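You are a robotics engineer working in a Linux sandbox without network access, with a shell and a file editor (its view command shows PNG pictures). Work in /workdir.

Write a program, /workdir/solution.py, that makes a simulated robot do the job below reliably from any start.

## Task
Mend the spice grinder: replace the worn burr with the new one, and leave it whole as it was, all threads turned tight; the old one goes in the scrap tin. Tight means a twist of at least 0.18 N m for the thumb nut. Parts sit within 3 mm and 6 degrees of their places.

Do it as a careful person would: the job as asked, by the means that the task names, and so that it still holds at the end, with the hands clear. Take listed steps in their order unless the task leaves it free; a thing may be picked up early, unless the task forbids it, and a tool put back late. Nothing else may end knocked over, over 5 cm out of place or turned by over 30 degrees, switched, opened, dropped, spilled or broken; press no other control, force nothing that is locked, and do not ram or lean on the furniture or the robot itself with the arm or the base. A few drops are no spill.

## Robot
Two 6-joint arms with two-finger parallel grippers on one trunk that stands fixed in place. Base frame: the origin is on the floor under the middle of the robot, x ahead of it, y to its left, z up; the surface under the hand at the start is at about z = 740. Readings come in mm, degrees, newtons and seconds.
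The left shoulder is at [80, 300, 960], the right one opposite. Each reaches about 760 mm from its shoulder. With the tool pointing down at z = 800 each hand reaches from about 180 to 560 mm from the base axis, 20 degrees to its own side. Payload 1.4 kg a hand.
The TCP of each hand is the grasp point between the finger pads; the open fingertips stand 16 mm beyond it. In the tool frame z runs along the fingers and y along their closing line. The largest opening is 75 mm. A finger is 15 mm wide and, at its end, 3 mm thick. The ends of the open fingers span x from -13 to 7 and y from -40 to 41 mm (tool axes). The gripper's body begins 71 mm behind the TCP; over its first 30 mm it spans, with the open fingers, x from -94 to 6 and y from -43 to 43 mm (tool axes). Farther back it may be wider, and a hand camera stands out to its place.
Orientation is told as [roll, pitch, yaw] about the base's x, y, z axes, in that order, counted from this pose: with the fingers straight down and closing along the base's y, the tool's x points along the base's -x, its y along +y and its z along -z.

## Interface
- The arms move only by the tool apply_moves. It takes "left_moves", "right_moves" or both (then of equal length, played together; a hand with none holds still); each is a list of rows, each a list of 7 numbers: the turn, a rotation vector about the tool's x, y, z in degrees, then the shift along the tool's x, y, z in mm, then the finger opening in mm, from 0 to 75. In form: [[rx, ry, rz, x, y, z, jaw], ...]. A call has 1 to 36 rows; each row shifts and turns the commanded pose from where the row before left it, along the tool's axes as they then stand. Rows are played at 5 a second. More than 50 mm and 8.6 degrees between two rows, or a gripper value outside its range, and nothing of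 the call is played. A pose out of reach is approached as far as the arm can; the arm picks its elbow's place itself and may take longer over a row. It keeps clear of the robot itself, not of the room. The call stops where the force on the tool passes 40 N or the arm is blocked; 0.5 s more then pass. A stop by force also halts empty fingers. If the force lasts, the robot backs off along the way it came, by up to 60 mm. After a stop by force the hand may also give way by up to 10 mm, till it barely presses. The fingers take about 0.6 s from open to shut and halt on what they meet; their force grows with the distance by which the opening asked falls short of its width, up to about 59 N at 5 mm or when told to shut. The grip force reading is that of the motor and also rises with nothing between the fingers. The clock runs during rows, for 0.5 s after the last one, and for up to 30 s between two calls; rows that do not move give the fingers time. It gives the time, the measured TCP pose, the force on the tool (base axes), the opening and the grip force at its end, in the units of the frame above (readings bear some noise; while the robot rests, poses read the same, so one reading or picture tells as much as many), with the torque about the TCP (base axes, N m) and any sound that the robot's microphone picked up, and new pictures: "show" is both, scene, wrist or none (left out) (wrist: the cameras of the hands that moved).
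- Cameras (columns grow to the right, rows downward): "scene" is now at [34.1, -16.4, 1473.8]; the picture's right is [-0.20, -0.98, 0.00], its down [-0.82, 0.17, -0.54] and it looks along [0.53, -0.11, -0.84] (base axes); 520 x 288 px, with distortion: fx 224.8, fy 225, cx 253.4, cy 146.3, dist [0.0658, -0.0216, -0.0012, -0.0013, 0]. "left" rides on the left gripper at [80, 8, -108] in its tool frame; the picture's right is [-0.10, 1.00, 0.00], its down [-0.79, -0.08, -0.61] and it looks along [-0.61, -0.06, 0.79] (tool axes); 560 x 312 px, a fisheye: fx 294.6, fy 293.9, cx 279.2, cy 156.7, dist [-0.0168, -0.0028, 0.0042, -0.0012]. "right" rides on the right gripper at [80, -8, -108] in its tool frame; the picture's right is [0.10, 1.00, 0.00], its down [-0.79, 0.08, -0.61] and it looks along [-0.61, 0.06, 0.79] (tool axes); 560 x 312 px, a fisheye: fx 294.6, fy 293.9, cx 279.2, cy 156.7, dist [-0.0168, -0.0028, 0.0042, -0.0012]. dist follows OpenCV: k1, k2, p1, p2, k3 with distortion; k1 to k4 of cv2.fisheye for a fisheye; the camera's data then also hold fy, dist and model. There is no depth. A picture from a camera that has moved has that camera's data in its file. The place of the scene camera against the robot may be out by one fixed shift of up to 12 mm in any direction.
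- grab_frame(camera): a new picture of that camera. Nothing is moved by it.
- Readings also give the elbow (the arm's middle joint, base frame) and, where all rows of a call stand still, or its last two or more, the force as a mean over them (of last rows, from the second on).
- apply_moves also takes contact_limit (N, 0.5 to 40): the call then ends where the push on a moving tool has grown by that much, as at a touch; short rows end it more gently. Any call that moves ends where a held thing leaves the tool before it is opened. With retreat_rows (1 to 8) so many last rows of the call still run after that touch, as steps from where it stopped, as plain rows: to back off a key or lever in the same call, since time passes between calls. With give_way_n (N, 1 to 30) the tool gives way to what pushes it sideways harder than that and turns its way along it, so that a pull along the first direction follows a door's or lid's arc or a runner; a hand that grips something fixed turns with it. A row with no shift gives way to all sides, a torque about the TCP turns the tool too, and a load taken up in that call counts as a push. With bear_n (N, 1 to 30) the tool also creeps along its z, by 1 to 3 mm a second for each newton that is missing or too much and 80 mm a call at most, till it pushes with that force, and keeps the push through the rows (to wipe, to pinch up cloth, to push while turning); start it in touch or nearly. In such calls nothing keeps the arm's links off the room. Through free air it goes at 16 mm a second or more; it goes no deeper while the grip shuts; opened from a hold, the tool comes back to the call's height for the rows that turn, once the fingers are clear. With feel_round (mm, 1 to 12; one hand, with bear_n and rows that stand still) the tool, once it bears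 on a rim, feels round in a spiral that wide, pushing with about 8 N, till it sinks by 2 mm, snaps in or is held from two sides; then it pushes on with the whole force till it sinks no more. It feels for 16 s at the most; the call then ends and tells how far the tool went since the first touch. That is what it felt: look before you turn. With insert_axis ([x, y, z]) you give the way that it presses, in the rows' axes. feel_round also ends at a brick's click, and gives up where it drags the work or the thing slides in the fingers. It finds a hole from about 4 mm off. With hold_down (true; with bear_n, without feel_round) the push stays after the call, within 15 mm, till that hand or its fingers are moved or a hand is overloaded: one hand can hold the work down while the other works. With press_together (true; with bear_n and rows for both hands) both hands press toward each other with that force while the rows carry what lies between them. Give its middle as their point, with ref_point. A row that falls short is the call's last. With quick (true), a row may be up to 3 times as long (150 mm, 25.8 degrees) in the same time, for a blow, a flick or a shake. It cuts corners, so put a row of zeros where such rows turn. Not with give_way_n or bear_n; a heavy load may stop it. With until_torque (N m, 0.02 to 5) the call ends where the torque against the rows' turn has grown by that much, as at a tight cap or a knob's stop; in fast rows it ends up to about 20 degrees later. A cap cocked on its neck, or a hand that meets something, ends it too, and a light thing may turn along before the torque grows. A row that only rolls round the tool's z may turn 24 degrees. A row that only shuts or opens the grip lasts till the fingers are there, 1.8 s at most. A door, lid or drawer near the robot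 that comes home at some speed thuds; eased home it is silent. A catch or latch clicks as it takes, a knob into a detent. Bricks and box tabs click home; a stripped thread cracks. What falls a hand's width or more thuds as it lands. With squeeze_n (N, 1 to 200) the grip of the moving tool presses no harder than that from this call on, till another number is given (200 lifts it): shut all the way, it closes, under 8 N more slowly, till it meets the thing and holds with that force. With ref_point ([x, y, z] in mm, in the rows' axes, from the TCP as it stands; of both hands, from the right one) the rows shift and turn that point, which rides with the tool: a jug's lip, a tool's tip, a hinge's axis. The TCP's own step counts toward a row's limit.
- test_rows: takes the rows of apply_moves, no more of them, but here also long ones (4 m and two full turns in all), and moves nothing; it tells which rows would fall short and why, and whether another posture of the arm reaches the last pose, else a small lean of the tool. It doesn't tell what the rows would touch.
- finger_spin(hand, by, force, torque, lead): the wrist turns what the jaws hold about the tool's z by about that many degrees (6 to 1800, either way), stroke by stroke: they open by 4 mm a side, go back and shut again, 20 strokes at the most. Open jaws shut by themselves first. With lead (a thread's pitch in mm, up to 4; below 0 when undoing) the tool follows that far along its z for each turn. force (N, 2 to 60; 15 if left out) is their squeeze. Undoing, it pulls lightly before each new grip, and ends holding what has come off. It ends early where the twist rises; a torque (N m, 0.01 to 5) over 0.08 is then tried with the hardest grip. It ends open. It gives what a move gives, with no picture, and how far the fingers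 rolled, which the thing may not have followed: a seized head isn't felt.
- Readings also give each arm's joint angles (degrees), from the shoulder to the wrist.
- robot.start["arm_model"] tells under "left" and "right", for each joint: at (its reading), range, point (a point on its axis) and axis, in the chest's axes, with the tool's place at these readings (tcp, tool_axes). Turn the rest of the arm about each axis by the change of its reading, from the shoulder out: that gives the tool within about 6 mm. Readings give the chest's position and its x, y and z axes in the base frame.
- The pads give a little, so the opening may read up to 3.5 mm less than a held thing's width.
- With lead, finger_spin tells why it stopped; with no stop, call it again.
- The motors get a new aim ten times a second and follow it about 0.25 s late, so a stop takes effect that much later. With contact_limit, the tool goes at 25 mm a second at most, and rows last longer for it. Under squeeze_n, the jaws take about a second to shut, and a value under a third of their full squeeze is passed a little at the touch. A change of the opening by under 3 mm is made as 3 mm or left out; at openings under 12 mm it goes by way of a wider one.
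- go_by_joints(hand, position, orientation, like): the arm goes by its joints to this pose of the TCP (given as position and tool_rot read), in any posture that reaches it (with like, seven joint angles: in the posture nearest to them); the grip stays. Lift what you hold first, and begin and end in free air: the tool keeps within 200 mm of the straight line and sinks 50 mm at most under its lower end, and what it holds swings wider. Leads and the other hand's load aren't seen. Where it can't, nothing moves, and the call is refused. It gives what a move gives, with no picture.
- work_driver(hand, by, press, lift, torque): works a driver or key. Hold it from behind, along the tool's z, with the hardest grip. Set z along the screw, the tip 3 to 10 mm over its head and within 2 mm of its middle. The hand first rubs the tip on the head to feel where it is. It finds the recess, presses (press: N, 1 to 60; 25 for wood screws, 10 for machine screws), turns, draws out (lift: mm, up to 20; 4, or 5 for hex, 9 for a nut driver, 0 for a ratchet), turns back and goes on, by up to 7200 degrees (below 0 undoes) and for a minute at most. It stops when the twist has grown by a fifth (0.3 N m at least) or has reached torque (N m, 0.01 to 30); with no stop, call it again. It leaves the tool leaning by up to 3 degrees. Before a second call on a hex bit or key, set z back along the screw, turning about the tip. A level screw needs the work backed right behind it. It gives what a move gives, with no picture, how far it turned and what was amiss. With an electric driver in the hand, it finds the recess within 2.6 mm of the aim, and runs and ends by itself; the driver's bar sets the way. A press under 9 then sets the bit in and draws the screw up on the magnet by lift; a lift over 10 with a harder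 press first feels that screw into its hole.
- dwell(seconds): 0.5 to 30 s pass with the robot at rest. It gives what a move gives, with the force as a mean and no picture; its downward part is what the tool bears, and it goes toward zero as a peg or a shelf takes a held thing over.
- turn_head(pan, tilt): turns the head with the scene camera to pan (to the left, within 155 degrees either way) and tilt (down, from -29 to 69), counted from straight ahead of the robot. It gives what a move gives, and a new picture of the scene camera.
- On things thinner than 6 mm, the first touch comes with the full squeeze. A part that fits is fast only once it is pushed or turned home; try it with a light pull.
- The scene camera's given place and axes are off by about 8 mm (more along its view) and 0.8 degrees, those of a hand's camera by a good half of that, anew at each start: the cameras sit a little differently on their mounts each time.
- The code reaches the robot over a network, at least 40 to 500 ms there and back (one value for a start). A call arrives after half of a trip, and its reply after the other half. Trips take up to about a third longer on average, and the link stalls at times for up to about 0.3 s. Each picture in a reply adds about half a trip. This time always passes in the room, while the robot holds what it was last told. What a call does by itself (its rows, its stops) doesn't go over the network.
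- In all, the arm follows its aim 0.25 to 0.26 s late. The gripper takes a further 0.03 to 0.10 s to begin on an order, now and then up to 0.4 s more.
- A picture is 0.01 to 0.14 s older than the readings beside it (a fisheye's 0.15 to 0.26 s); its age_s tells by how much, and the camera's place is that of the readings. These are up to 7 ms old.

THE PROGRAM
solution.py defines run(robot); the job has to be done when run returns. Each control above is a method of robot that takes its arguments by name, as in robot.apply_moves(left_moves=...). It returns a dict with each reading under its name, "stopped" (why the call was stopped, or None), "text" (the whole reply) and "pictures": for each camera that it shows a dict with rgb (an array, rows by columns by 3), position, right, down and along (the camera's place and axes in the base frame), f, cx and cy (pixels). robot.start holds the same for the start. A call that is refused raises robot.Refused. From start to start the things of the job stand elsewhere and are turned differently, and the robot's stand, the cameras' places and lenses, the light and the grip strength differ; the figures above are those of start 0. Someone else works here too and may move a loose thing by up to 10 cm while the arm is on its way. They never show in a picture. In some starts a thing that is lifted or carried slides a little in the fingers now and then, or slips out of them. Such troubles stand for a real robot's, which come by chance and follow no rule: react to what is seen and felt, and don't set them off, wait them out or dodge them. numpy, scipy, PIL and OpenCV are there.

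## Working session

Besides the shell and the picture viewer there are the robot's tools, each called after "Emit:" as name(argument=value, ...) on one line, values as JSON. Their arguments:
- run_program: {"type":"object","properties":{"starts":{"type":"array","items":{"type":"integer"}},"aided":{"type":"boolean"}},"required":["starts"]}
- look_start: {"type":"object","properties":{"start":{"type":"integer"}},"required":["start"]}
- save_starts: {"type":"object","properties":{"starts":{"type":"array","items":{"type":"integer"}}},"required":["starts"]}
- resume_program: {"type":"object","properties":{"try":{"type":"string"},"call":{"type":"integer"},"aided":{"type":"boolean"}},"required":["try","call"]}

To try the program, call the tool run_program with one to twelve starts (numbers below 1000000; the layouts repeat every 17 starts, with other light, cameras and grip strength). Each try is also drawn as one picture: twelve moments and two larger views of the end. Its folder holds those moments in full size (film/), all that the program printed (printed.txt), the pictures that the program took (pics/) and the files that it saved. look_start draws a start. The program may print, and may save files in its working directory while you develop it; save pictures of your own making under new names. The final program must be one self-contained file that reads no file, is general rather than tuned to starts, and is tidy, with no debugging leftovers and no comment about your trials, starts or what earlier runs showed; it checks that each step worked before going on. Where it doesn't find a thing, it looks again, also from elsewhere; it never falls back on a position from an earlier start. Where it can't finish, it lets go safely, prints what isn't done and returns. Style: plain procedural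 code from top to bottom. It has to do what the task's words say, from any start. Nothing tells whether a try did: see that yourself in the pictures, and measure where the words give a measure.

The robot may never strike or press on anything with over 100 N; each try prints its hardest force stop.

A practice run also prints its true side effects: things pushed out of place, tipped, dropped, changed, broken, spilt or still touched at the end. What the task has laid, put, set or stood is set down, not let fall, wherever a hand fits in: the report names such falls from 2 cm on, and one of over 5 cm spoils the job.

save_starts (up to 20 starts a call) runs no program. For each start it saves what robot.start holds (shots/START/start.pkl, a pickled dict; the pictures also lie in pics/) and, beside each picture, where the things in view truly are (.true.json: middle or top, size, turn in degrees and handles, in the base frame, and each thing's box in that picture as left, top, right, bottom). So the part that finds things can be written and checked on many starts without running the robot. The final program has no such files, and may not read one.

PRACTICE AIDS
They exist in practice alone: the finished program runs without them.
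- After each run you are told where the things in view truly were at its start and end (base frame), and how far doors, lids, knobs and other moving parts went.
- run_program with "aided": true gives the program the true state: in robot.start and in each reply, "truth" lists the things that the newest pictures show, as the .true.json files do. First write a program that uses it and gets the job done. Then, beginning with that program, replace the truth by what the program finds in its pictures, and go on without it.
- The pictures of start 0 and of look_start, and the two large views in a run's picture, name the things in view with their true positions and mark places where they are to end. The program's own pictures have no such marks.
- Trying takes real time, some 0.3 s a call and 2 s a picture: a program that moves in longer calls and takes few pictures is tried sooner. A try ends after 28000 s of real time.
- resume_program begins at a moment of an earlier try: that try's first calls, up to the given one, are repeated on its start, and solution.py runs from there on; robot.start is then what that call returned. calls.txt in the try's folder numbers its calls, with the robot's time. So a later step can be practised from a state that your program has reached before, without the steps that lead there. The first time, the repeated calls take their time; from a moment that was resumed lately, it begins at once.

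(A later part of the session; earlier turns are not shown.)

```bash
cd /workdir && wc -l dev/*.py && cat dev/vis.py dev/arm.py
```

```text
   172 dev/arm.py
    45 dev/ba.py
    53 dev/c1.py
    23 dev/c2.py
    27 dev/c3.py
    14 dev/c4.py
    25 dev/c5.py
    19 dev/crop.py
    77 dev/dbg.py
    79 dev/dry.py
    18 dev/e1.py
    26 dev/e2.py
    13 dev/e3.py
     8 dev/e4.py
    23 dev/f1.py
    31 dev/f2.py
   112 dev/find.py
    19 dev/fing0.py
    62 dev/fing1.py
     9 dev/fing2.py
    50 dev/fing3.py
    14 dev/g1.py
    22 dev/g2.py
     7 dev/g3.py
     9 dev/g4.py
    18 dev/g5.py
   218 dev/hand.py
   335 dev/job.py
    60 dev/lib0.py
    26 dev/lib1.py
    62 dev/mdl.py
    15 dev/mos.py
   105 dev/parts.py
    22 dev/r1.py
   247 dev/see.py
    11 dev/t1.py
    23 dev/t2.py
   289 dev/vis.py
   123 dev/way.py
    22 dev/x1.py
    23 dev/x2.py
    38 dev/x3.py
    23 dev/x4.py
    41 dev/x5.py
    32 dev/x6.py
    59 dev/x7.py
  2749 total
import numpy as np
import cv2
from types import SimpleNamespace
from scipy.spatial import ConvexHull
from scipy.spatial.transform import Rotation


def frame(p=(0, 0, 0), R=np.eye(3)):
    T = np.eye(4)
    T[:3, :3], T[:3, 3] = R, p
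    return T


def turn(axis, degrees):
    return Rotation.from_euler(axis, degrees, degrees=True).as_matrix()


def apply(T, points):
    return np.asarray(points, float) @ T[:3, :3].T + T[:3, 3]


def unit(v):
    v = np.asarray(v, float)
    return v / np.maximum(np.linalg.norm(v, axis=-1, keepdims=True), 1e-9)


inv = np.linalg.inv


def camera_pose(pic):
    axes = np.column_stack([pic["right"], pic["down"], pic["along"]])
    return frame(pic["position"], Rotation.from_matrix(axes).as_matrix())


def project(pic, X):
    """Pixels of points given in the camera's frame."""
    k = pic["dist"]
    x, y, z = X[..., 0], X[..., 1], X[..., 2]
    if pic["model"] == "fisheye":
        rho = np.maximum(np.hypot(x, y), 1e-9)
        t = np.arctan2(rho, z)
        t2 = np.minimum(t * t, 2.0)
        s = t * (1 + t2 * (k[0] + t2 * (k[1] + t2 * (k[2] + t2 * k[3])))) / rho
        u, v = x * s, y * s
    else:
        x, y = x / np.maximum(z, 1e-3), y / np.maximum(z, 1e-3)
        r2 = np.minimum(x * x + y * y, 2.5)
        s = 1 + r2 * (k[0] + r2 * (k[1] + r2 * k[4]))
        u = x * s + 2 * k[2] * x * y + k[3] * (r2 + 2 * x * x)
        v = y * s + 2 * k[3] * x * y + k[2] * (r2 + 2 * y * y)
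    return np.stack([pic["cx"] + pic["f"] * u, pic["cy"] + pic["fy"] * v], -1)


def rays(pic, pixels):
    """Unit directions, in the camera's frame, through pixels."""
    K = np.array([[pic["f"], 0, pic["cx"]], [0, pic["fy"], pic["cy"]], [0, 0, 1]])
    uv = np.asarray(pixels, float).reshape(-1, 1, 2)
    undo = cv2.fisheye.undistortPoints if pic["model"] == "fisheye" else cv2.undistortPoints
    xy = undo(uv, K, np.asarray(pic["dist"], float)).reshape(-1, 2)
    return unit(np.column_stack([xy, np.ones(len(xy))]))


def solid(points, colour, creases=True):
    """A convex piece: its bounding planes, and its edges with the two faces that meet there."""
    hull = ConvexHull(points)
    planes = hull.equations
    edges = [(np.delete(hull.simplices[i], k), i, j)
             for i, row in enumerate(hull.neighbors) for k, j in enumerate(row)
             if i < j and planes[i, :3] @ planes[j, :3] < 0.99999]
    ends = hull.points[np.array([e[0] for e in edges])]
    first, second = planes[[e[1] for e in edges], :3], planes[[e[2] for e in edges], :3]
    middle = (hull.min_bound + hull.max_bound) / 2
    return dict(a=ends[:, 0], b=ends[:, 1], n1=first, n2=second, colour=colour,
                faces=hull.points[hull.simplices],
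                sharp=((first * second).sum(1) < 0.5) & creases,
                planes=np.unique(planes.round(5), axis=0), middle=middle,
                radius=np.linalg.norm(hull.points - middle, axis=1).max())


def lathe(profile, colour, at=(0, 0), creases=True, sides=40):
    t = np.arange(sides) * 2 * np.pi / sides
    points = [np.column_stack([at[0] + r * np.cos(t), at[1] + r * np.sin(t), np.full(sides, z)])
              for r, z in profile]
    return solid(np.vstack(points), colour, creases)


def block(low, high, colour, rounding=0.0, creases=True):
    points = []
    steps = np.radians([0, 30, 60, 90])
    octant = np.array([[np.cos(a) * np.cos(b), np.sin(a) * np.cos(b), np.sin(b)] for a in steps for b in steps])
    for side in np.ndindex(2, 2, 2):
        sign = 2 * np.array(side) - 1
        points.append(np.where(side, high, low) + sign * rounding * (octant - 1))
    return solid(np.unique(np.vstack(points).round(4), axis=0), colour, creases)


def hidden(points, eye, solids):
    """Which points lie behind one of the solids as seen from the eye (all in the solids' frame)."""
    way = eye - points
    length = np.linalg.norm(way, axis=1)
    way = way / length[:, None]
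    out = np.zeros(len(points), bool)
    for s in solids:
        near = np.flatnonzero(np.linalg.norm(np.cross(s["middle"] - points, way), axis=1) < s["radius"])
        normals, offsets = s["planes"][:, :3], s["planes"][:, 3] + 0.15
        slope = way[near] @ normals.T
        slope[np.abs(slope) < 1e-9] = 1e-9
        t = -(points[near] @ normals.T + offsets) / slope
        enter = np.maximum(np.where(slope < 0, t, -1e9).max(1), 0)
        leave = np.minimum(np.where(slope > 0, t, 1e9).min(1), length[near])
        out[near] |= enter < leave
    return out


def outline(solids, eye, spacing=0.012):
    """Points along the edges that can show from the eye: place, direction, outward normal, colour."""
    found = []
    for index, s in enumerate(solids):
        if s["colour"] is None:
            continue
        front1, front2 = (((eye - s["a"]) * s[n]).sum(1) > 0 for n in ("n1", "n2"))
        rim = front1 != front2
        use = np.flatnonzero(rim | (front1 & front2 & s["sharp"]))
        a, d = s["a"][use], s["b"][use] - s["a"][use]
        angle = np.linalg.norm(np.cross(unit(a - eye), unit(a + d - eye)), axis=1)
        total = np.concatenate([[0], np.cumsum(angle)])
        marks = np.arange(spacing / 2, total[-1], spacing)
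        k = np.searchsorted(total, marks) - 1
        place = a[k] + d[k] * ((marks - total[k]) / angle[k])[:, None]
        found.append(np.column_stack([place, unit(d[k]), unit(s["n1"] + s["n2"])[use][k],
                                      np.where(rim[use][k], s["colour"], 0), np.full(len(k), index)]))
    return np.vstack(found)


def sample(image, uv):
    shape = uv.shape[:-1]
    flat = uv.reshape(shape[0], -1, 2).astype(np.float32)
    return cv2.remap(image, flat[..., 0], flat[..., 1], cv2.INTER_CUBIC,
                     borderMode=cv2.BORDER_REPLICATE).reshape(*shape, -1)


GREEN, BRASS, STEEL, WHITE, DARK, RED, PALE, WOOD, OTHER = range(1, 10)
TONES = np.array([[0.33, 0.33, 0.33], [1.0, -1.0, 0.0], [0.5, 0.5, -1.0]], np.float32)


def tones(pic, blur):
    """The picture as brightness and two colour differences, smoothed."""
    if ("tones", blur) not in pic:
        planes = cv2.GaussianBlur(pic["rgb"].astype(np.float32), (0, 0), blur)
        pic["tones", blur] = planes @ TONES.T
    return pic["tones", blur]


def moved(T, step, pivot):
    """T after a shift (mm) and a turn (degrees) about the pivot, both in the outer frame's axes."""
    R = Rotation.from_rotvec(step[3:], degrees=True).as_matrix()
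    return frame(pivot + step[:3] - R @ pivot, R) @ T


def visible(solids, T, view, spacing=0.012):
    """The outline of the solids at T that the view can see."""
    pic, C, others = view
    eye = apply(inv(T), C[:3, 3])
    marks = outline(solids, eye, spacing)
    X = apply(inv(C) @ T, marks[:, :3])
    uv = project(pic, X)
    height, width = pic["rgb"].shape[:2]
    marks = marks[(X[:, 2] > 5) & (uv > 3).all(1) & (uv < [width - 4, height - 4]).all(1)]
    marks = marks[~hidden(marks[:, :3], eye, solids)]
    for other, place in others:
        marks = marks[~hidden(apply(inv(place) @ T, marks[:, :3]), apply(inv(place), C[:3, 3]), other)]
    way = unit(marks[:, :3] - eye)
    aside = unit(np.cross(way, marks[:, 3:6]))
    aside *= np.sign((aside * marks[:, 6:9]).sum(1))[:, None]
    beyond = eye + 3 * (marks[:, :3] + 0.8 * aside - eye)
    for colour in np.unique(marks[marks[:, 9] > 0, 9]):
        alike = np.flatnonzero(marks[:, 9] == colour)
        marks[alike[hidden(beyond[alike], eye, [s for s in solids if s["colour"] == colour])], 9] = 0
    return marks


def in_picture(marks, T, view):
    """Pixels of outline points, with their tangents and outward normals there."""
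    pic, C = view[:2]
    M = inv(C) @ T
    uv = project(pic, apply(M, marks[:, :3]))
    along = unit(project(pic, apply(M, marks[:, :3] + 0.2 * marks[:, 3:6])) - uv)
    normal = along[:, ::-1] * [1, -1]
    outward = project(pic, apply(M, marks[:, :3] + 0.2 * marks[:, 6:9])) - uv
    return uv, along, normal * np.where((normal * outward).sum(1) < 0, -1, 1)[:, None]


def edge_strength(inner, outer):
    """How much a step from the inner to the outer colour looks like an edge."""
    level = 0.5 * (inner[..., 0] + outer[..., 0]) + 30
    step = np.linalg.norm(outer - inner, axis=-1) / level
    return step ** 2 / (step ** 2 + 0.12 ** 2)


def edges_near(pic, uv, along, normal, reach):
    """Along each normal: the offsets of the edges within reach, and how well each fits."""
    s = np.arange(-reach - 2, reach + 2.01, 0.5)
    line = uv[:, None] + s[None, :, None] * normal[:, None]
    image = tones(pic, 0.6)
    profile = sum(sample(image, line + k * along[:, None]) for k in (-1.5, 0, 1.5)) / 3
    slope = np.linalg.norm(profile[:, 5:-1] - profile[:, 1:-5], axis=2)
    before, here, after = slope[:, :-2], slope[:, 1:-1], slope[:, 2:]
    peak = (here > before) & (here >= after)
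    shift = 0.25 * (before - after) / np.minimum(before - 2 * here + after, -1e-6)
    strength = edge_strength(profile[:, 1:-7], profile[:, 7:-1]) * peak
    return s[4:-4] + np.clip(shift, -0.3, 0.3), strength


def refine(solids, T0, spread, views, pivot=None, start=None, widths=(3, 2, 1.3, 0.8, 0.6)):
    """Fits the pose of the solids to the edges in the views, starting from a belief about it.

    spread is the covariance of that belief (mm and degrees about the pivot).
    Returns the pose, the share of the outline that lies on edges, and the covariance of the pose."""
    pivot = T0[:3, 3] if pivot is None else pivot
    x = np.zeros(6) if start is None else np.array(start, float)
    belief = inv(spread)
    info, share = belief, 0.0
    for width in widths:
        T = moved(T0, x, pivot)
        seen = []
        for view in views:
            marks = visible(solids, T, view)
            if len(marks):
                uv, along, normal = in_picture(marks, T, view)
                seen.append((view, marks, uv, normal, *edges_near(view[0], uv, along, normal, 2.5 * width + 1)))
        if not seen:
            return T, 0.0, spread
        for _ in range(4):
            poses = [moved(T0, x + d, pivot) for d in np.vstack([np.zeros(6), 0.01 * np.eye(6)])]
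            info, pull, hits, count = belief.copy(), -belief @ x, 0.0, 0
            for view, marks, uv, normal, offset, strength in seen:
                d = [((project(view[0], apply(inv(view[1]) @ P, marks[:, :3])) - uv) * normal).sum(1) for P in poses]
                J = (np.array(d[1:]) - d[0]).T / 0.01
                miss = offset - d[0][:, None]
                like = strength * np.exp(-0.5 * (miss / width) ** 2)
                total = like.sum(1)
                weight = total / (total + 0.15) * np.where(marks[:, 9] > 0, 1, 0.3) / (2 * width) ** 2
                info += J.T @ (J * weight[:, None])
                pull += J.T @ (weight * (like * miss).sum(1) / (total + 1e-9))
                hits, count = hits + like.max(1)[marks[:, 9] > 0].sum(), count + (marks[:, 9] > 0).sum()
            x += np.linalg.solve(info, pull)
            share = hits / max(count, 1)
    return moved(T0, x, pivot), share, inv(info)


def search(solids, T0, spread, views, pivot=None, tries=4000, keep=4):
    """Like refine, for a vague belief: tries many poses and refines the best few."""
    pivot = T0[:3, 3] if pivot is None else pivot
    root = np.linalg.cholesky(spread)
    random = np.random.default_rng(0)
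    seen = [(view, visible(solids, T0, view, 0.03)) for view in views]
    seen = [(view, marks[marks[:, 9] > 0]) for view, marks in seen if (marks[:, 9] > 0).any()]
    if not seen:
        return T0, 0.0, spread

    def scores(z, blur):
        x = z @ root.T
        R = Rotation.from_rotvec(x[:, 3:], degrees=True).as_matrix()
        total, count = 0, 0
        for view, marks in seen:
            pic, C = view[:2]
            points = (apply(T0, marks[:, :3]) - pivot) @ R.transpose(0, 2, 1) + (pivot + x[:, :3])[:, None]
            uv = project(pic, apply(inv(C), points))
            gap = 1.2 * blur * in_picture(marks, T0, view)[2]
            image = tones(pic, blur)
            total = total + edge_strength(sample(image, uv - gap), sample(image, uv + gap)).sum(1)
            count += len(marks)
        return total / count - 0.002 * (z * z).sum(1)

    z = 1.2 * random.standard_normal((tries, 6))
    for blur, jitter in ((3.0, 0.3), (2.0, 0.15), (1.4, 0.07)):
        z = z[np.argsort(-scores(z, blur))[:tries // 100]]
        z = np.vstack([z, np.repeat(z, 40, axis=0) + jitter * random.standard_normal((40 * len(z), 6))])
    z = z[np.argsort(-scores(z, 1.0))]
    picked = [z[0]]
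    for candidate in z[1:400]:
        if len(picked) < keep and min(np.linalg.norm(candidate - p) for p in picked) > 0.8:
            picked.append(candidate)
    fits = [refine(solids, T0, spread, views, pivot, root @ p) for p in picked]
    return max(fits, key=lambda fit: fit[1])


def doubt(shift, tilt):
    return np.diag(np.concatenate([np.broadcast_to(shift, 3), np.broadcast_to(tilt, 3)]).astype(float) ** 2)
from vis import *
import dbg
from dbg import log

DOWN = np.diag([-1.0, 1.0, -1.0])
JOINT_RANGE = np.array([[-148, 173], [-88, 118], [22, 175], [-88, 88], [2, 178], [-118, 118]], float)
WRIST = np.array([-44.0, 0.0, -166.3])
UPPER_ARM, FOREARM = np.array([0.0, 0.0, 264.0]), np.array([245.0, 0.0, 60.0])


class Trouble(Exception):
    """A step did not work. Its arguments say why, and which things have to be looked for anew."""


def shoulder(hand):
    side = 1 if hand == "right" else -1
    return side, np.array([60.0, -300.0 * side, 960.0])


def forward(hand, q):
    """The tool's pose at these joint angles."""
    side, base = shoulder(hand)
    tilt = turn("y", q[1] + q[2] + q[3] - 180)
    wrist = tilt @ turn("x", -side * (q[4] - 90)) @ turn("z", -side * q[5])
    p = [20, 0, 0] + turn("y", q[1]) @ UPPER_ARM + turn("y", q[1] + q[2] - 90) @ FOREARM
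    p += tilt @ [0, 0, -74] + wrist @ WRIST
    swing = turn("z", side * q[0])
    return frame(base + swing @ p, swing @ wrist @ DOWN)


def backward(hand, T):
    """The joint angles for a pose of the tool, or None if it is out of reach."""
    side, base = shoulder(hand)
    wrist = apply(T, WRIST) - base
    swing = np.degrees(np.arctan2(wrist[1], wrist[0]))
    tilt, lean, roll = Rotation.from_matrix(turn("z", -swing) @ T[:3, :3] @ DOWN).as_euler("YXZ", degrees=True)
    x, _, z = turn("z", -swing) @ wrist + turn("y", tilt) @ [0, 0, 74] - [20, 0, 0]
    upper, fore = np.linalg.norm(UPPER_ARM), np.linalg.norm(FOREARM)
    cosine = (x * x + z * z - upper ** 2 - fore ** 2) / (2 * upper * fore)
    if abs(cosine) > 1:
        return None
    bend = np.arccos(cosine)
    lift = np.degrees(np.arctan2(x, z) - np.arctan2(fore * np.sin(bend), upper + fore * cosine))
    elbow = np.degrees(bend + np.arctan2(FOREARM[2], FOREARM[0]))
    return np.array([side * swing, lift, elbow, tilt + 180 - lift - elbow, 90 - side * lean, -side * roll])


def read_pose(reply, hand):
    R = Rotation.from_euler("xyz", reply[hand + "_tool_rot"], degrees=True).as_matrix()
    return frame(reply[hand + "_position"], R @ DOWN)


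def new_arm(robot, hand):
    """What is known about the arm: its aim and readings, their errors, and what it holds."""
    aim = read_pose(robot.start, hand)
    return SimpleNamespace(robot=robot, hand=hand, reply=robot.start, aim=aim, q=backward(hand, aim),
                           jaw=75.0, width=robot.start[hand + "_grip_width"], held=None, grip=None, span=None,
                           side=np.ones(6), bias=np.zeros(6), empty_bias=None, offset=np.zeros(6), shift=np.zeros(3),
                           eye=inv(aim) @ camera_pose(robot.start["pictures"][hand]))


def tool_pose(arm, q=None):
    """Where the tool truly is at these readings."""
    return frame(arm.shift) @ forward(arm.hand, (arm.q if q is None else q) + arm.offset)


def readings_for(arm, T):
    q = backward(arm.hand, frame(-arm.shift) @ T)
    return None if q is None else q - arm.offset


def reachable(arm, T, margin=5):
    """Whether the joints stay that many degrees inside their range, and the camera clear of the robot's stand."""
    q, eye = readings_for(arm, T), (T @ arm.eye)[:3, 3]
    if q is None or (eye[0] < 192 + 2 * margin and eye[2] < 940):
        return False
    return min((q - JOINT_RANGE[:, 0]).min(), (JOINT_RANGE[:, 1] - q).min()) > margin


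def gap(A, B):
    """The shift and the turn, in the outer frame's axes, that lead from B to A."""
    turned = Rotation.from_matrix(A[:3, :3] @ B[:3, :3].T).as_rotvec(degrees=True)
    return np.concatenate([A[:3, 3] - B[:3, 3], turned])


def line(A, B, step, turn_step=6.5):
    """Poses along the straight way from A to B, without A."""
    way = gap(B, A)
    count = int(max(np.linalg.norm(way[:3]) / step, np.linalg.norm(way[3:]) / turn_step)) + 1
    return [moved(A, way * k / count, A[:3, 3]) for k in range(1, count + 1)]


def friction(q):
    """By how many degrees each joint trails its aim when it turns."""
    return np.array([0.33, max(0.35, 0.65 + 0.95 * np.sin(np.radians(q[1]))), 0.87, 0.72, 0.65, 0.66])


def play(arm, aims, rest=0, **options):
    """Sends the tool's aim through these poses, one a row, and takes the readings."""
    rows = []
    for aim in aims:
        for T in line(arm.aim, aim, 48, 8.4):
            step = gap(inv(arm.aim) @ T, np.eye(4))
            rows.append([*map(float, step[3:]), *map(float, step[:3]), float(arm.jaw)])
            arm.aim = T
    rows += [[0, 0, 0, 0, 0, 0, float(arm.jaw)]] * rest
    for first in range(0, len(rows), 36):
        arm.reply = arm.robot.apply_moves(**{arm.hand + "_moves": rows[first:first + 36]}, **options)
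        arm.q = backward(arm.hand, read_pose(arm.reply, arm.hand))
        arm.width = arm.reply[arm.hand + "_grip_width"]
        dbg.trace(arm, rows[first:first + 36], first + 36 >= len(rows), backward(arm.hand, arm.aim))
        if arm.reply["stopped"] or "out of reach" in arm.reply["text"]:
            log("STOPPED", arm.reply["stopped"], arm.reply["text"][-400:].replace("\n", " | "))
            arm.aim = read_pose(arm.reply, arm.hand)
            raise Trouble("the arm was stopped (%s)" % arm.reply["stopped"])


def force(arm):
    return np.array(arm.reply.get(arm.hand + "_mean force") or arm.reply[arm.hand + "_contact_force"])


def follow(arm, poses, rest=3, free=True):
    """Leads the tool through true poses, aiming each joint ahead by what its friction holds back.

    After a move through free air, what the joints still lag teaches the sag under the present load."""
    here, before = arm.q.copy(), arm.q
    lead = backward(arm.hand, arm.aim) - here
    run, aims = np.zeros(6), []
    for T in poses:
        if not reachable(arm, T, -2):
            raise Trouble("a place is out of the arm's reach")
        step = readings_for(arm, T) - here
        step[np.abs(step) < 0.06] = 0
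        here += step
        arm.side = np.where(step == 0, arm.side, np.sign(step))
        run = np.where(step * run < 0, step, run + step)
        lead = np.where(step == 0, lead, arm.bias + arm.side * friction(here))
        aims.append(forward(arm.hand, here + lead))
    play(arm, aims, rest)
    if free and force(arm)[2] < 5:
        late = np.clip(here - arm.q, -1.5, 1.5)
        sure = (run != 0) & ((np.abs(run) > 1) & (np.abs(arm.q - before) > 0.1) | (late * run < 0))
        arm.bias += sure * (late - np.clip(0.5 * late, -0.15, 0.15))


def move(arm, T, step=5, **options):
    follow(arm, line(tool_pose(arm), T, step), **options)


def settle(arm, T, tolerance, point=(0, 0, 0)):
    """Brings a point of the tool to where it lies at T, creeping with the elbow and the wrist, in free air."""
    if np.linalg.norm(gap(T, tool_pose(arm))[:3]) > 4:
        move(arm, T)
    weight, slack = np.array([1, 1, 0.5]), np.zeros(6)
    for _ in range(6):
        here, before = apply(tool_pose(arm), point), arm.q
        miss = weight * (apply(T, point) - here)
        if np.linalg.norm(miss) < tolerance:
            break
        J = np.array([weight * (apply(tool_pose(arm, arm.q + d), point) - here) for d in 0.1 * np.eye(6)]).T / 0.1
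        options = []
        for joints in ([3], [4], [2], [3, 4], [2, 4], [2, 3], [2, 3, 4]):
            step = np.zeros(6)
            step[joints] = np.linalg.solve(J[:, joints].T @ J[:, joints] + 0.5 * np.eye(len(joints)), J[:, joints].T @ miss)
            options.append((np.linalg.norm(J @ step - miss) + 0.15 * len(joints) + 0.2 * (step * arm.side < 0).sum(), step))
        step = min(options, key=lambda option: option[0])[1]
        way = np.sign(step)
        slack = np.where(way == -arm.side, 1.35 * friction(arm.q), slack)
        arm.side = np.where(way == 0, arm.side, way)
        play(arm, [forward(arm.hand, backward(arm.hand, arm.aim) + 0.9 * step + way * slack)], 2)
        slack = np.where((way != 0) & (way * (arm.q - before) < 0.3 * np.abs(step)), 0.12, 0)
    log("  settle", _, apply(tool_pose(arm), point) - apply(T, point))
```

```bash
cd /workdir && cat dev/parts.py dev/find.py
```

```text
from arm import *

TABLE = 740.0
SEAT = {"worn burr": 72.0, "new burr": 72.0, "ring": 72.0, "hopper": 78.0, "crank": 152.0, "nut": 166.0}
SHAFT_TOP = 176.0
PAD = np.array([1.0, 0.0, 11.0])


def finger(side, slider):
    tip = [(7.1, 0, 16), (7.1, 2.8, 16), (-5.5, 0, 16.3), (-5.5, 2, 16.3)]
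    middle = [(7.1, 0, -9.7), (7.1, 7, -9.7), (-24.1, 0, -9.7), (-24.1, 2, -9.7)]
    root = [(7.1, 0, -51.4), (7.1, 23.9, -51.4), (-51, 0, -51.4), (-51, 2, -51.4)]
    mount = [(x, y, z) for x in (7.2, -60) for y in (0, 25) for z in (-51, -72)]
    pieces = [(tip + middle, DARK), (middle + root, DARK), (mount, None)]
    if slider:
        pieces.append(([(x, y, z) for x in (7, -20) for y in (-34.7, 20.6) for z in (-62.6, -75)], DARK))
    return [solid(np.array(points) * [1, side, 1], colour, False) for points, colour in pieces]


FINGERS = {1: finger(1, False), -1: finger(-1, True)}
PALM = [block((-94, -45, -130), (6, 45, -71.5), None), block((-62, -45, -72), (-22, 45, -61), None)]
WRIST_AND_CAMERA = [block((-90, -45, -260), (2, 45, -130), None), block((62, -30, -150), (108, 14, -112), None)]


def shifted(piece, by):
    planes = piece["planes"].copy()
    planes[:, 3] -= planes[:, :3] @ by
    return dict(piece, planes=planes, **{key: piece[key] + by for key in ("a", "b", "middle", "faces")})


def gripper(width):
    return PALM + [shifted(piece, np.array([0, side * width / 2, 0])) for side in FINGERS for piece in FINGERS[side]]


def hole(radius, z):
    return lathe([(radius, z - 0.2), (radius, z + 0.05)], OTHER, creases=False)


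def burr(colour):
    return [lathe([(16.6, 0), (16.6, 10), (9.4, 23.7)], colour, creases=False), hole(5.9, 23.7)]


SQUARE = [(a * half, b * half, z) for half, z in ((3.9, 151.7), (3.9, 163), (2.75, 165.5)) for a in (-1, 1) for b in (-1, 1)]
BASE = [block((-62, -62, 2.4), (62, 62, 14.4), GREEN, 4),
        block((-49.6, -49.6, 13.4), (49.6, 49.6, 64.4), OTHER, creases=False),
        block((-55.3, -55.3, 63.4), (55.3, 55.3, 72), GREEN, 4.1),
        lathe([(26.9, 72), (26.9, 77.5)], GREEN, creases=False),
        block((-8, -75, 15), (8, -50, 45), None),
        lathe([(5.45, 72), (5.45, 151.7)], STEEL, creases=False, sides=24),
        solid(np.array(SQUARE), STEEL, False),
        lathe([(2.7, 164.5), (2.7, SHAFT_TOP)], STEEL, creases=False, sides=24)]
BASE += [lathe([(3.8, 72), (3.5, 73)], BRASS, (x, y), False, 16) for x in (-42.5, 42.5) for y in (-42.5, 42.5)]
SHAPE = {
    "nut": [lathe([(7.6, 0), (7.6, 6)], BRASS, creases=False), lathe([(12.8, 5), (12.8, 17)], BRASS), hole(3.3, 17)],
    "crank": [block((-10.8, -10.8, 0), (10.8, 10.8, 14.1), GREEN),
              block((5, -5.9, 0.2), (75.8, 5.9, 5.8), GREEN, 1.5),
              lathe([(6, 5.8), (10.8, 22), (11.5, 27), (11.2, 32), (9.5, 34.8), (6.5, 36)], None, (68.5, 0), False, 24)],
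    "hopper": [lathe([(26.85, -0.5), (26.85, 25.8)], BRASS, creases=False),
               lathe([(26.85, 25.8), (45, 55.9)], BRASS),
               lathe([(9.6, 42), (9.6, 74.1)], BRASS)],
    "ring": [lathe([(22.8, 0), (22.8, 28.5)], OTHER, creases=False),
             lathe([(22.8, 28.5), (21.7, 29.8)], STEEL, creases=False), hole(18.1, 29.8)],
    "worn burr": burr(DARK),
    "new burr": burr(WHITE),
    "tin": [block((-53, -43, 0), (53, 43, 2), RED)]
           + [block((x - 1.2, -43, 0), (x + 1.2, 43, 28), RED) for x in (-53.8, 53.8)]
           + [block((-53, y - 1.2, 0), (53, y + 1.2, 28), RED) for y in (-43.8, 43.8)],
    "board": [block((-50, -55, 0), (50, 55, 10), PALE)]}

# The tilts at which a round part can lie on a table, and the same for the crank as turns about its x and y.
RESTS = {"nut": (0, 90, 180), "ring": (0, 90, 180), "hopper": (0, 72, 153), "crank": (0, 90, 180),
         "worn burr": (0, 118, 90, 180, 28), "new burr": (0, 118, 90, 180, 28)}
CRANK_RESTS = ((0, 0), (90, 0), (-90, 0), (180, -15))


def raised(T, by):
    return frame([0, 0, by]) @ T


def seated(name):
    return [shifted(piece, np.array([0, 0, SEAT[name]])) for piece in SHAPE[name]]


def corners(solids):
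    return np.unique(np.vstack([s["faces"].reshape(-1, 3) for s in solids]), axis=0)


def skin(solids, spacing=12):
    """Points spread over the faces of the solids, with all their corners."""
    count = int(100 / spacing)
    shares = np.array([(i, j, count - i - j) for i in range(count + 1) for j in range(count + 1 - i)]) / count
    points = (shares @ np.vstack([s["faces"] for s in solids])).reshape(-1, 3)
    return np.vstack([corners(solids), points[np.unique((points / spacing).round(), axis=0, return_index=True)[1]]])


def clearance(points, things):
    """About how far the points stay from the things, each a list of solids with its pose."""
    least = 100.0
    for solids, T in things:
        local = apply(inv(T), points)
        for s in solids:
            near = local[np.linalg.norm(local - s["middle"], axis=1) < s["radius"] + least]
            if len(near):
                least = min(least, (near @ s["planes"][:, :3].T + s["planes"][:, 3]).max(1).min())
    return least
from parts import *

# Brightness, red against green and green against blue, as logarithms against the table's: mean and spread.
HUES = {GREEN: ((-0.55, -0.48, -0.2), (0.4, 0.11, 0.09)), BRASS: ((-0.45, 0.03, 0.55), (0.45, 0.13, 0.2)),
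        STEEL: ((-0.2, -0.21, -0.17), (0.4, 0.06, 0.06)), WHITE: ((0.45, -0.27, -0.26), (0.3, 0.05, 0.06)),
        DARK: ((-1.1, -0.04, 0.0), (0.25, 0.08, 0.09)), RED: ((-0.4, 0.78, -0.13), (0.35, 0.2, 0.1)),
        PALE: ((0.72, -0.2, -0.06), (0.15, 0.05, 0.06)), WOOD: ((-0.05, 0.0, 0.0), (0.25, 0.05, 0.06))}
TABLE_GRID = np.stack(np.meshgrid(np.arange(220, 780, 5.0), np.arange(-760, 300, 5.0), TABLE, indexing="ij"), -1)[:, :, 0]


def pixels_of(view, points):
    """Where points of the room show in a view; those behind the camera land outside the picture."""
    X = apply(inv(view[1]), points)
    return np.where(X[..., 2:] > 5, project(view[0], X), -10)


def pick(image, uv):
    """The values of an image at these pixels, and zero outside it."""
    u, v = np.round(uv[..., 0]).astype(int), np.round(uv[..., 1]).astype(int)
    height, width = image.shape
    return image[v.clip(0, height - 1), u.clip(0, width - 1)] * ((u >= 0) & (u < width) & (v >= 0) & (v < height))


def paint(view, items, value):
    """An image of things in a view, each piece drawn over those before it with the value for its colour."""
    image = np.zeros(view[0]["rgb"].shape[:2], np.uint8)
    for solids, T in items:
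        for s in solids:
            X = apply(inv(view[1]) @ T, np.vstack([s["a"], s["b"], (s["a"] + s["b"]) / 2]))
            if (X[:, 2] > 5).any():
                outline_uv = project(view[0], X[X[:, 2] > 5]).round().astype(np.int32)
                cv2.fillConvexPoly(image, cv2.convexHull(outline_uv), value(s["colour"]))
    return image


def grown(mask, by):
    return cv2.dilate(mask.astype(np.uint8), cv2.getStructuringElement(cv2.MORPH_ELLIPSE, (2 * by + 1, 2 * by + 1))) > 0


def colours_of(shape):
    """The colours by which a shape is told from the rest."""
    colours = {s["colour"] for s in shape} & set(HUES)
    return colours & {GREEN, BRASS} or ({STEEL, WHITE} if colours & {STEEL, WHITE} else colours)


def likeness(view, colours):
    """How much each pixel looks like one of the colours, and where neither the hand nor a known thing can mislead."""
    pic, hand, known = view[0], view[2][:1], view[2][1:]
    hand = grown(paint(view, hand, lambda colour: 1), 3)
    uv = pixels_of(view, TABLE_GRID[16:76, 30:190].reshape(-1, 3))
    uv = uv[pick(~hand & (paint(view, known, lambda colour: 1) == 0), uv)].round().astype(int)
    logs = np.log(cv2.GaussianBlur(pic["rgb"].astype(np.float32), (0, 0), 0.8) + 10)
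    if len(uv) < 20:
        return np.zeros(hand.shape), np.zeros_like(hand)
    hue = (logs - np.median(logs[uv[:, 1], uv[:, 0]], axis=0)) @ np.array([[1 / 3, 1 / 3, 1 / 3], [1, -1, 0], [0, 1, -1]]).T
    fits = {colour: np.exp(-0.5 * (((hue - mean) / spread) ** 2).sum(2)) for colour, (mean, spread) in HUES.items()}
    clear = ~hand & ~grown(paint(view, known, lambda colour: int(colour in colours or colour not in HUES)), 2)
    return sum(fits[colour] for colour in colours) / (sum(fits.values()) + 0.003) * clear, clear


def colour_match(shape, T, views, maps, shifts=np.zeros((1, 3))):
    """For each shift of the pose: how much more the shape's silhouette has its colours than the rim round it."""
    colours, total, seen = colours_of(shape), np.zeros(len(shifts)), 0.0
    for view, (like, clear) in zip(views, maps):
        drawn = paint(view, [(shape, T)], lambda colour: 2 if colour in colours else 1)
        inside, rim = (np.argwhere(mask)[:, ::-1] for mask in (drawn == 2, grown(drawn, 4) & (drawn == 0)))
        if min(len(inside), len(rim)) > 20:
            way = pixels_of(view, T[:3, 3] + shifts) - pixels_of(view, T[:3, 3])
            inside, rim = (uv[::len(uv) // 200 + 1] + way[:, None] for uv in (inside, rim))
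            total += pick(like, inside).mean(1) - 0.7 * pick(like, rim).mean(1)
            seen += pick(clear, inside).mean()
    return total / max(seen, 0.4 * len(views) + 0.2)


def likely_spots(shape, views, maps, count):
    """The places on the table where the views agree on a patch of the shape's colours and size."""
    size = np.ptp(corners(shape), axis=0)
    uvs = [pixels_of(view, TABLE_GRID + [0, 0, size[2] / 2]) for view in views]
    like, clear = (sum(pick(pair[k], uv) for pair, uv in zip(maps, uvs)) for k in (0, 1))
    above, width = like / np.maximum(clear, min(len(views), 1.5)), size[:2].min() / 5
    patch = cv2.GaussianBlur(above, (0, 0), 0.3 * width) - cv2.GaussianBlur(above, (0, 0), 0.9 * width)
    peaks = np.flatnonzero((patch == cv2.dilate(patch, np.ones((7, 7)))) & (patch > 0.02))
    return list(TABLE_GRID.reshape(-1, 3)[peaks[np.argsort(-patch.ravel()[peaks])[:count]]])


def resting_turns(name):
    """The orientations in which a thing may be met."""
    yaws = [turn("z", yaw) for yaw in range(0, 360, 15)]
    if name == "crank":
        return [yaw @ turn("xy", rest) for rest in CRANK_RESTS for yaw in yaws]
    if name in RESTS:
        return [yaw @ turn("y", tilt) for tilt in RESTS[name] for yaw in (yaws if tilt % 180 else yaws[:1])]
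    return yaws if name == "grinder" else yaws[:12]


def best_pose(shape, turns, spots, views, maps, spread):
    """Tries the shape in each orientation round each spot. Gives the pose that fits best, and how well from 0 to 1."""
    points, tried = corners(shape), []
    steps = np.linspace(-1, 1, 13) * (12 + 0.15 * np.ptp(points, axis=0).max())
    shifts = np.array([(x, y, 0) for x in steps for y in steps])
    for spot in spots:
        for R in turns:
            low, high = (points @ R.T).min(0), (points @ R.T).max(0)
            T = frame(spot - [(low[0] + high[0]) / 2, (low[1] + high[1]) / 2, low[2]], R)
            match = colour_match(shape, T, views, maps, shifts)
            tried.append((match.max(), frame(shifts[match.argmax()]) @ T))
    fits = [(np.eye(4), 0.0)]
    for first, T in sorted(tried, key=lambda one: -one[0])[:10]:
        T, share, _ = refine(shape, T, spread, views, apply(T, points.mean(0)))
        fits.append((T, np.sqrt(share * max(colour_match(shape, T, views, maps)[0], 0))))
        log("    try %.2f -> share %.2f all %.2f" % (first, share, fits[-1][1]), T[:3, 3], T[:3, 2])
    return max(fits, key=lambda fit: fit[1])
```

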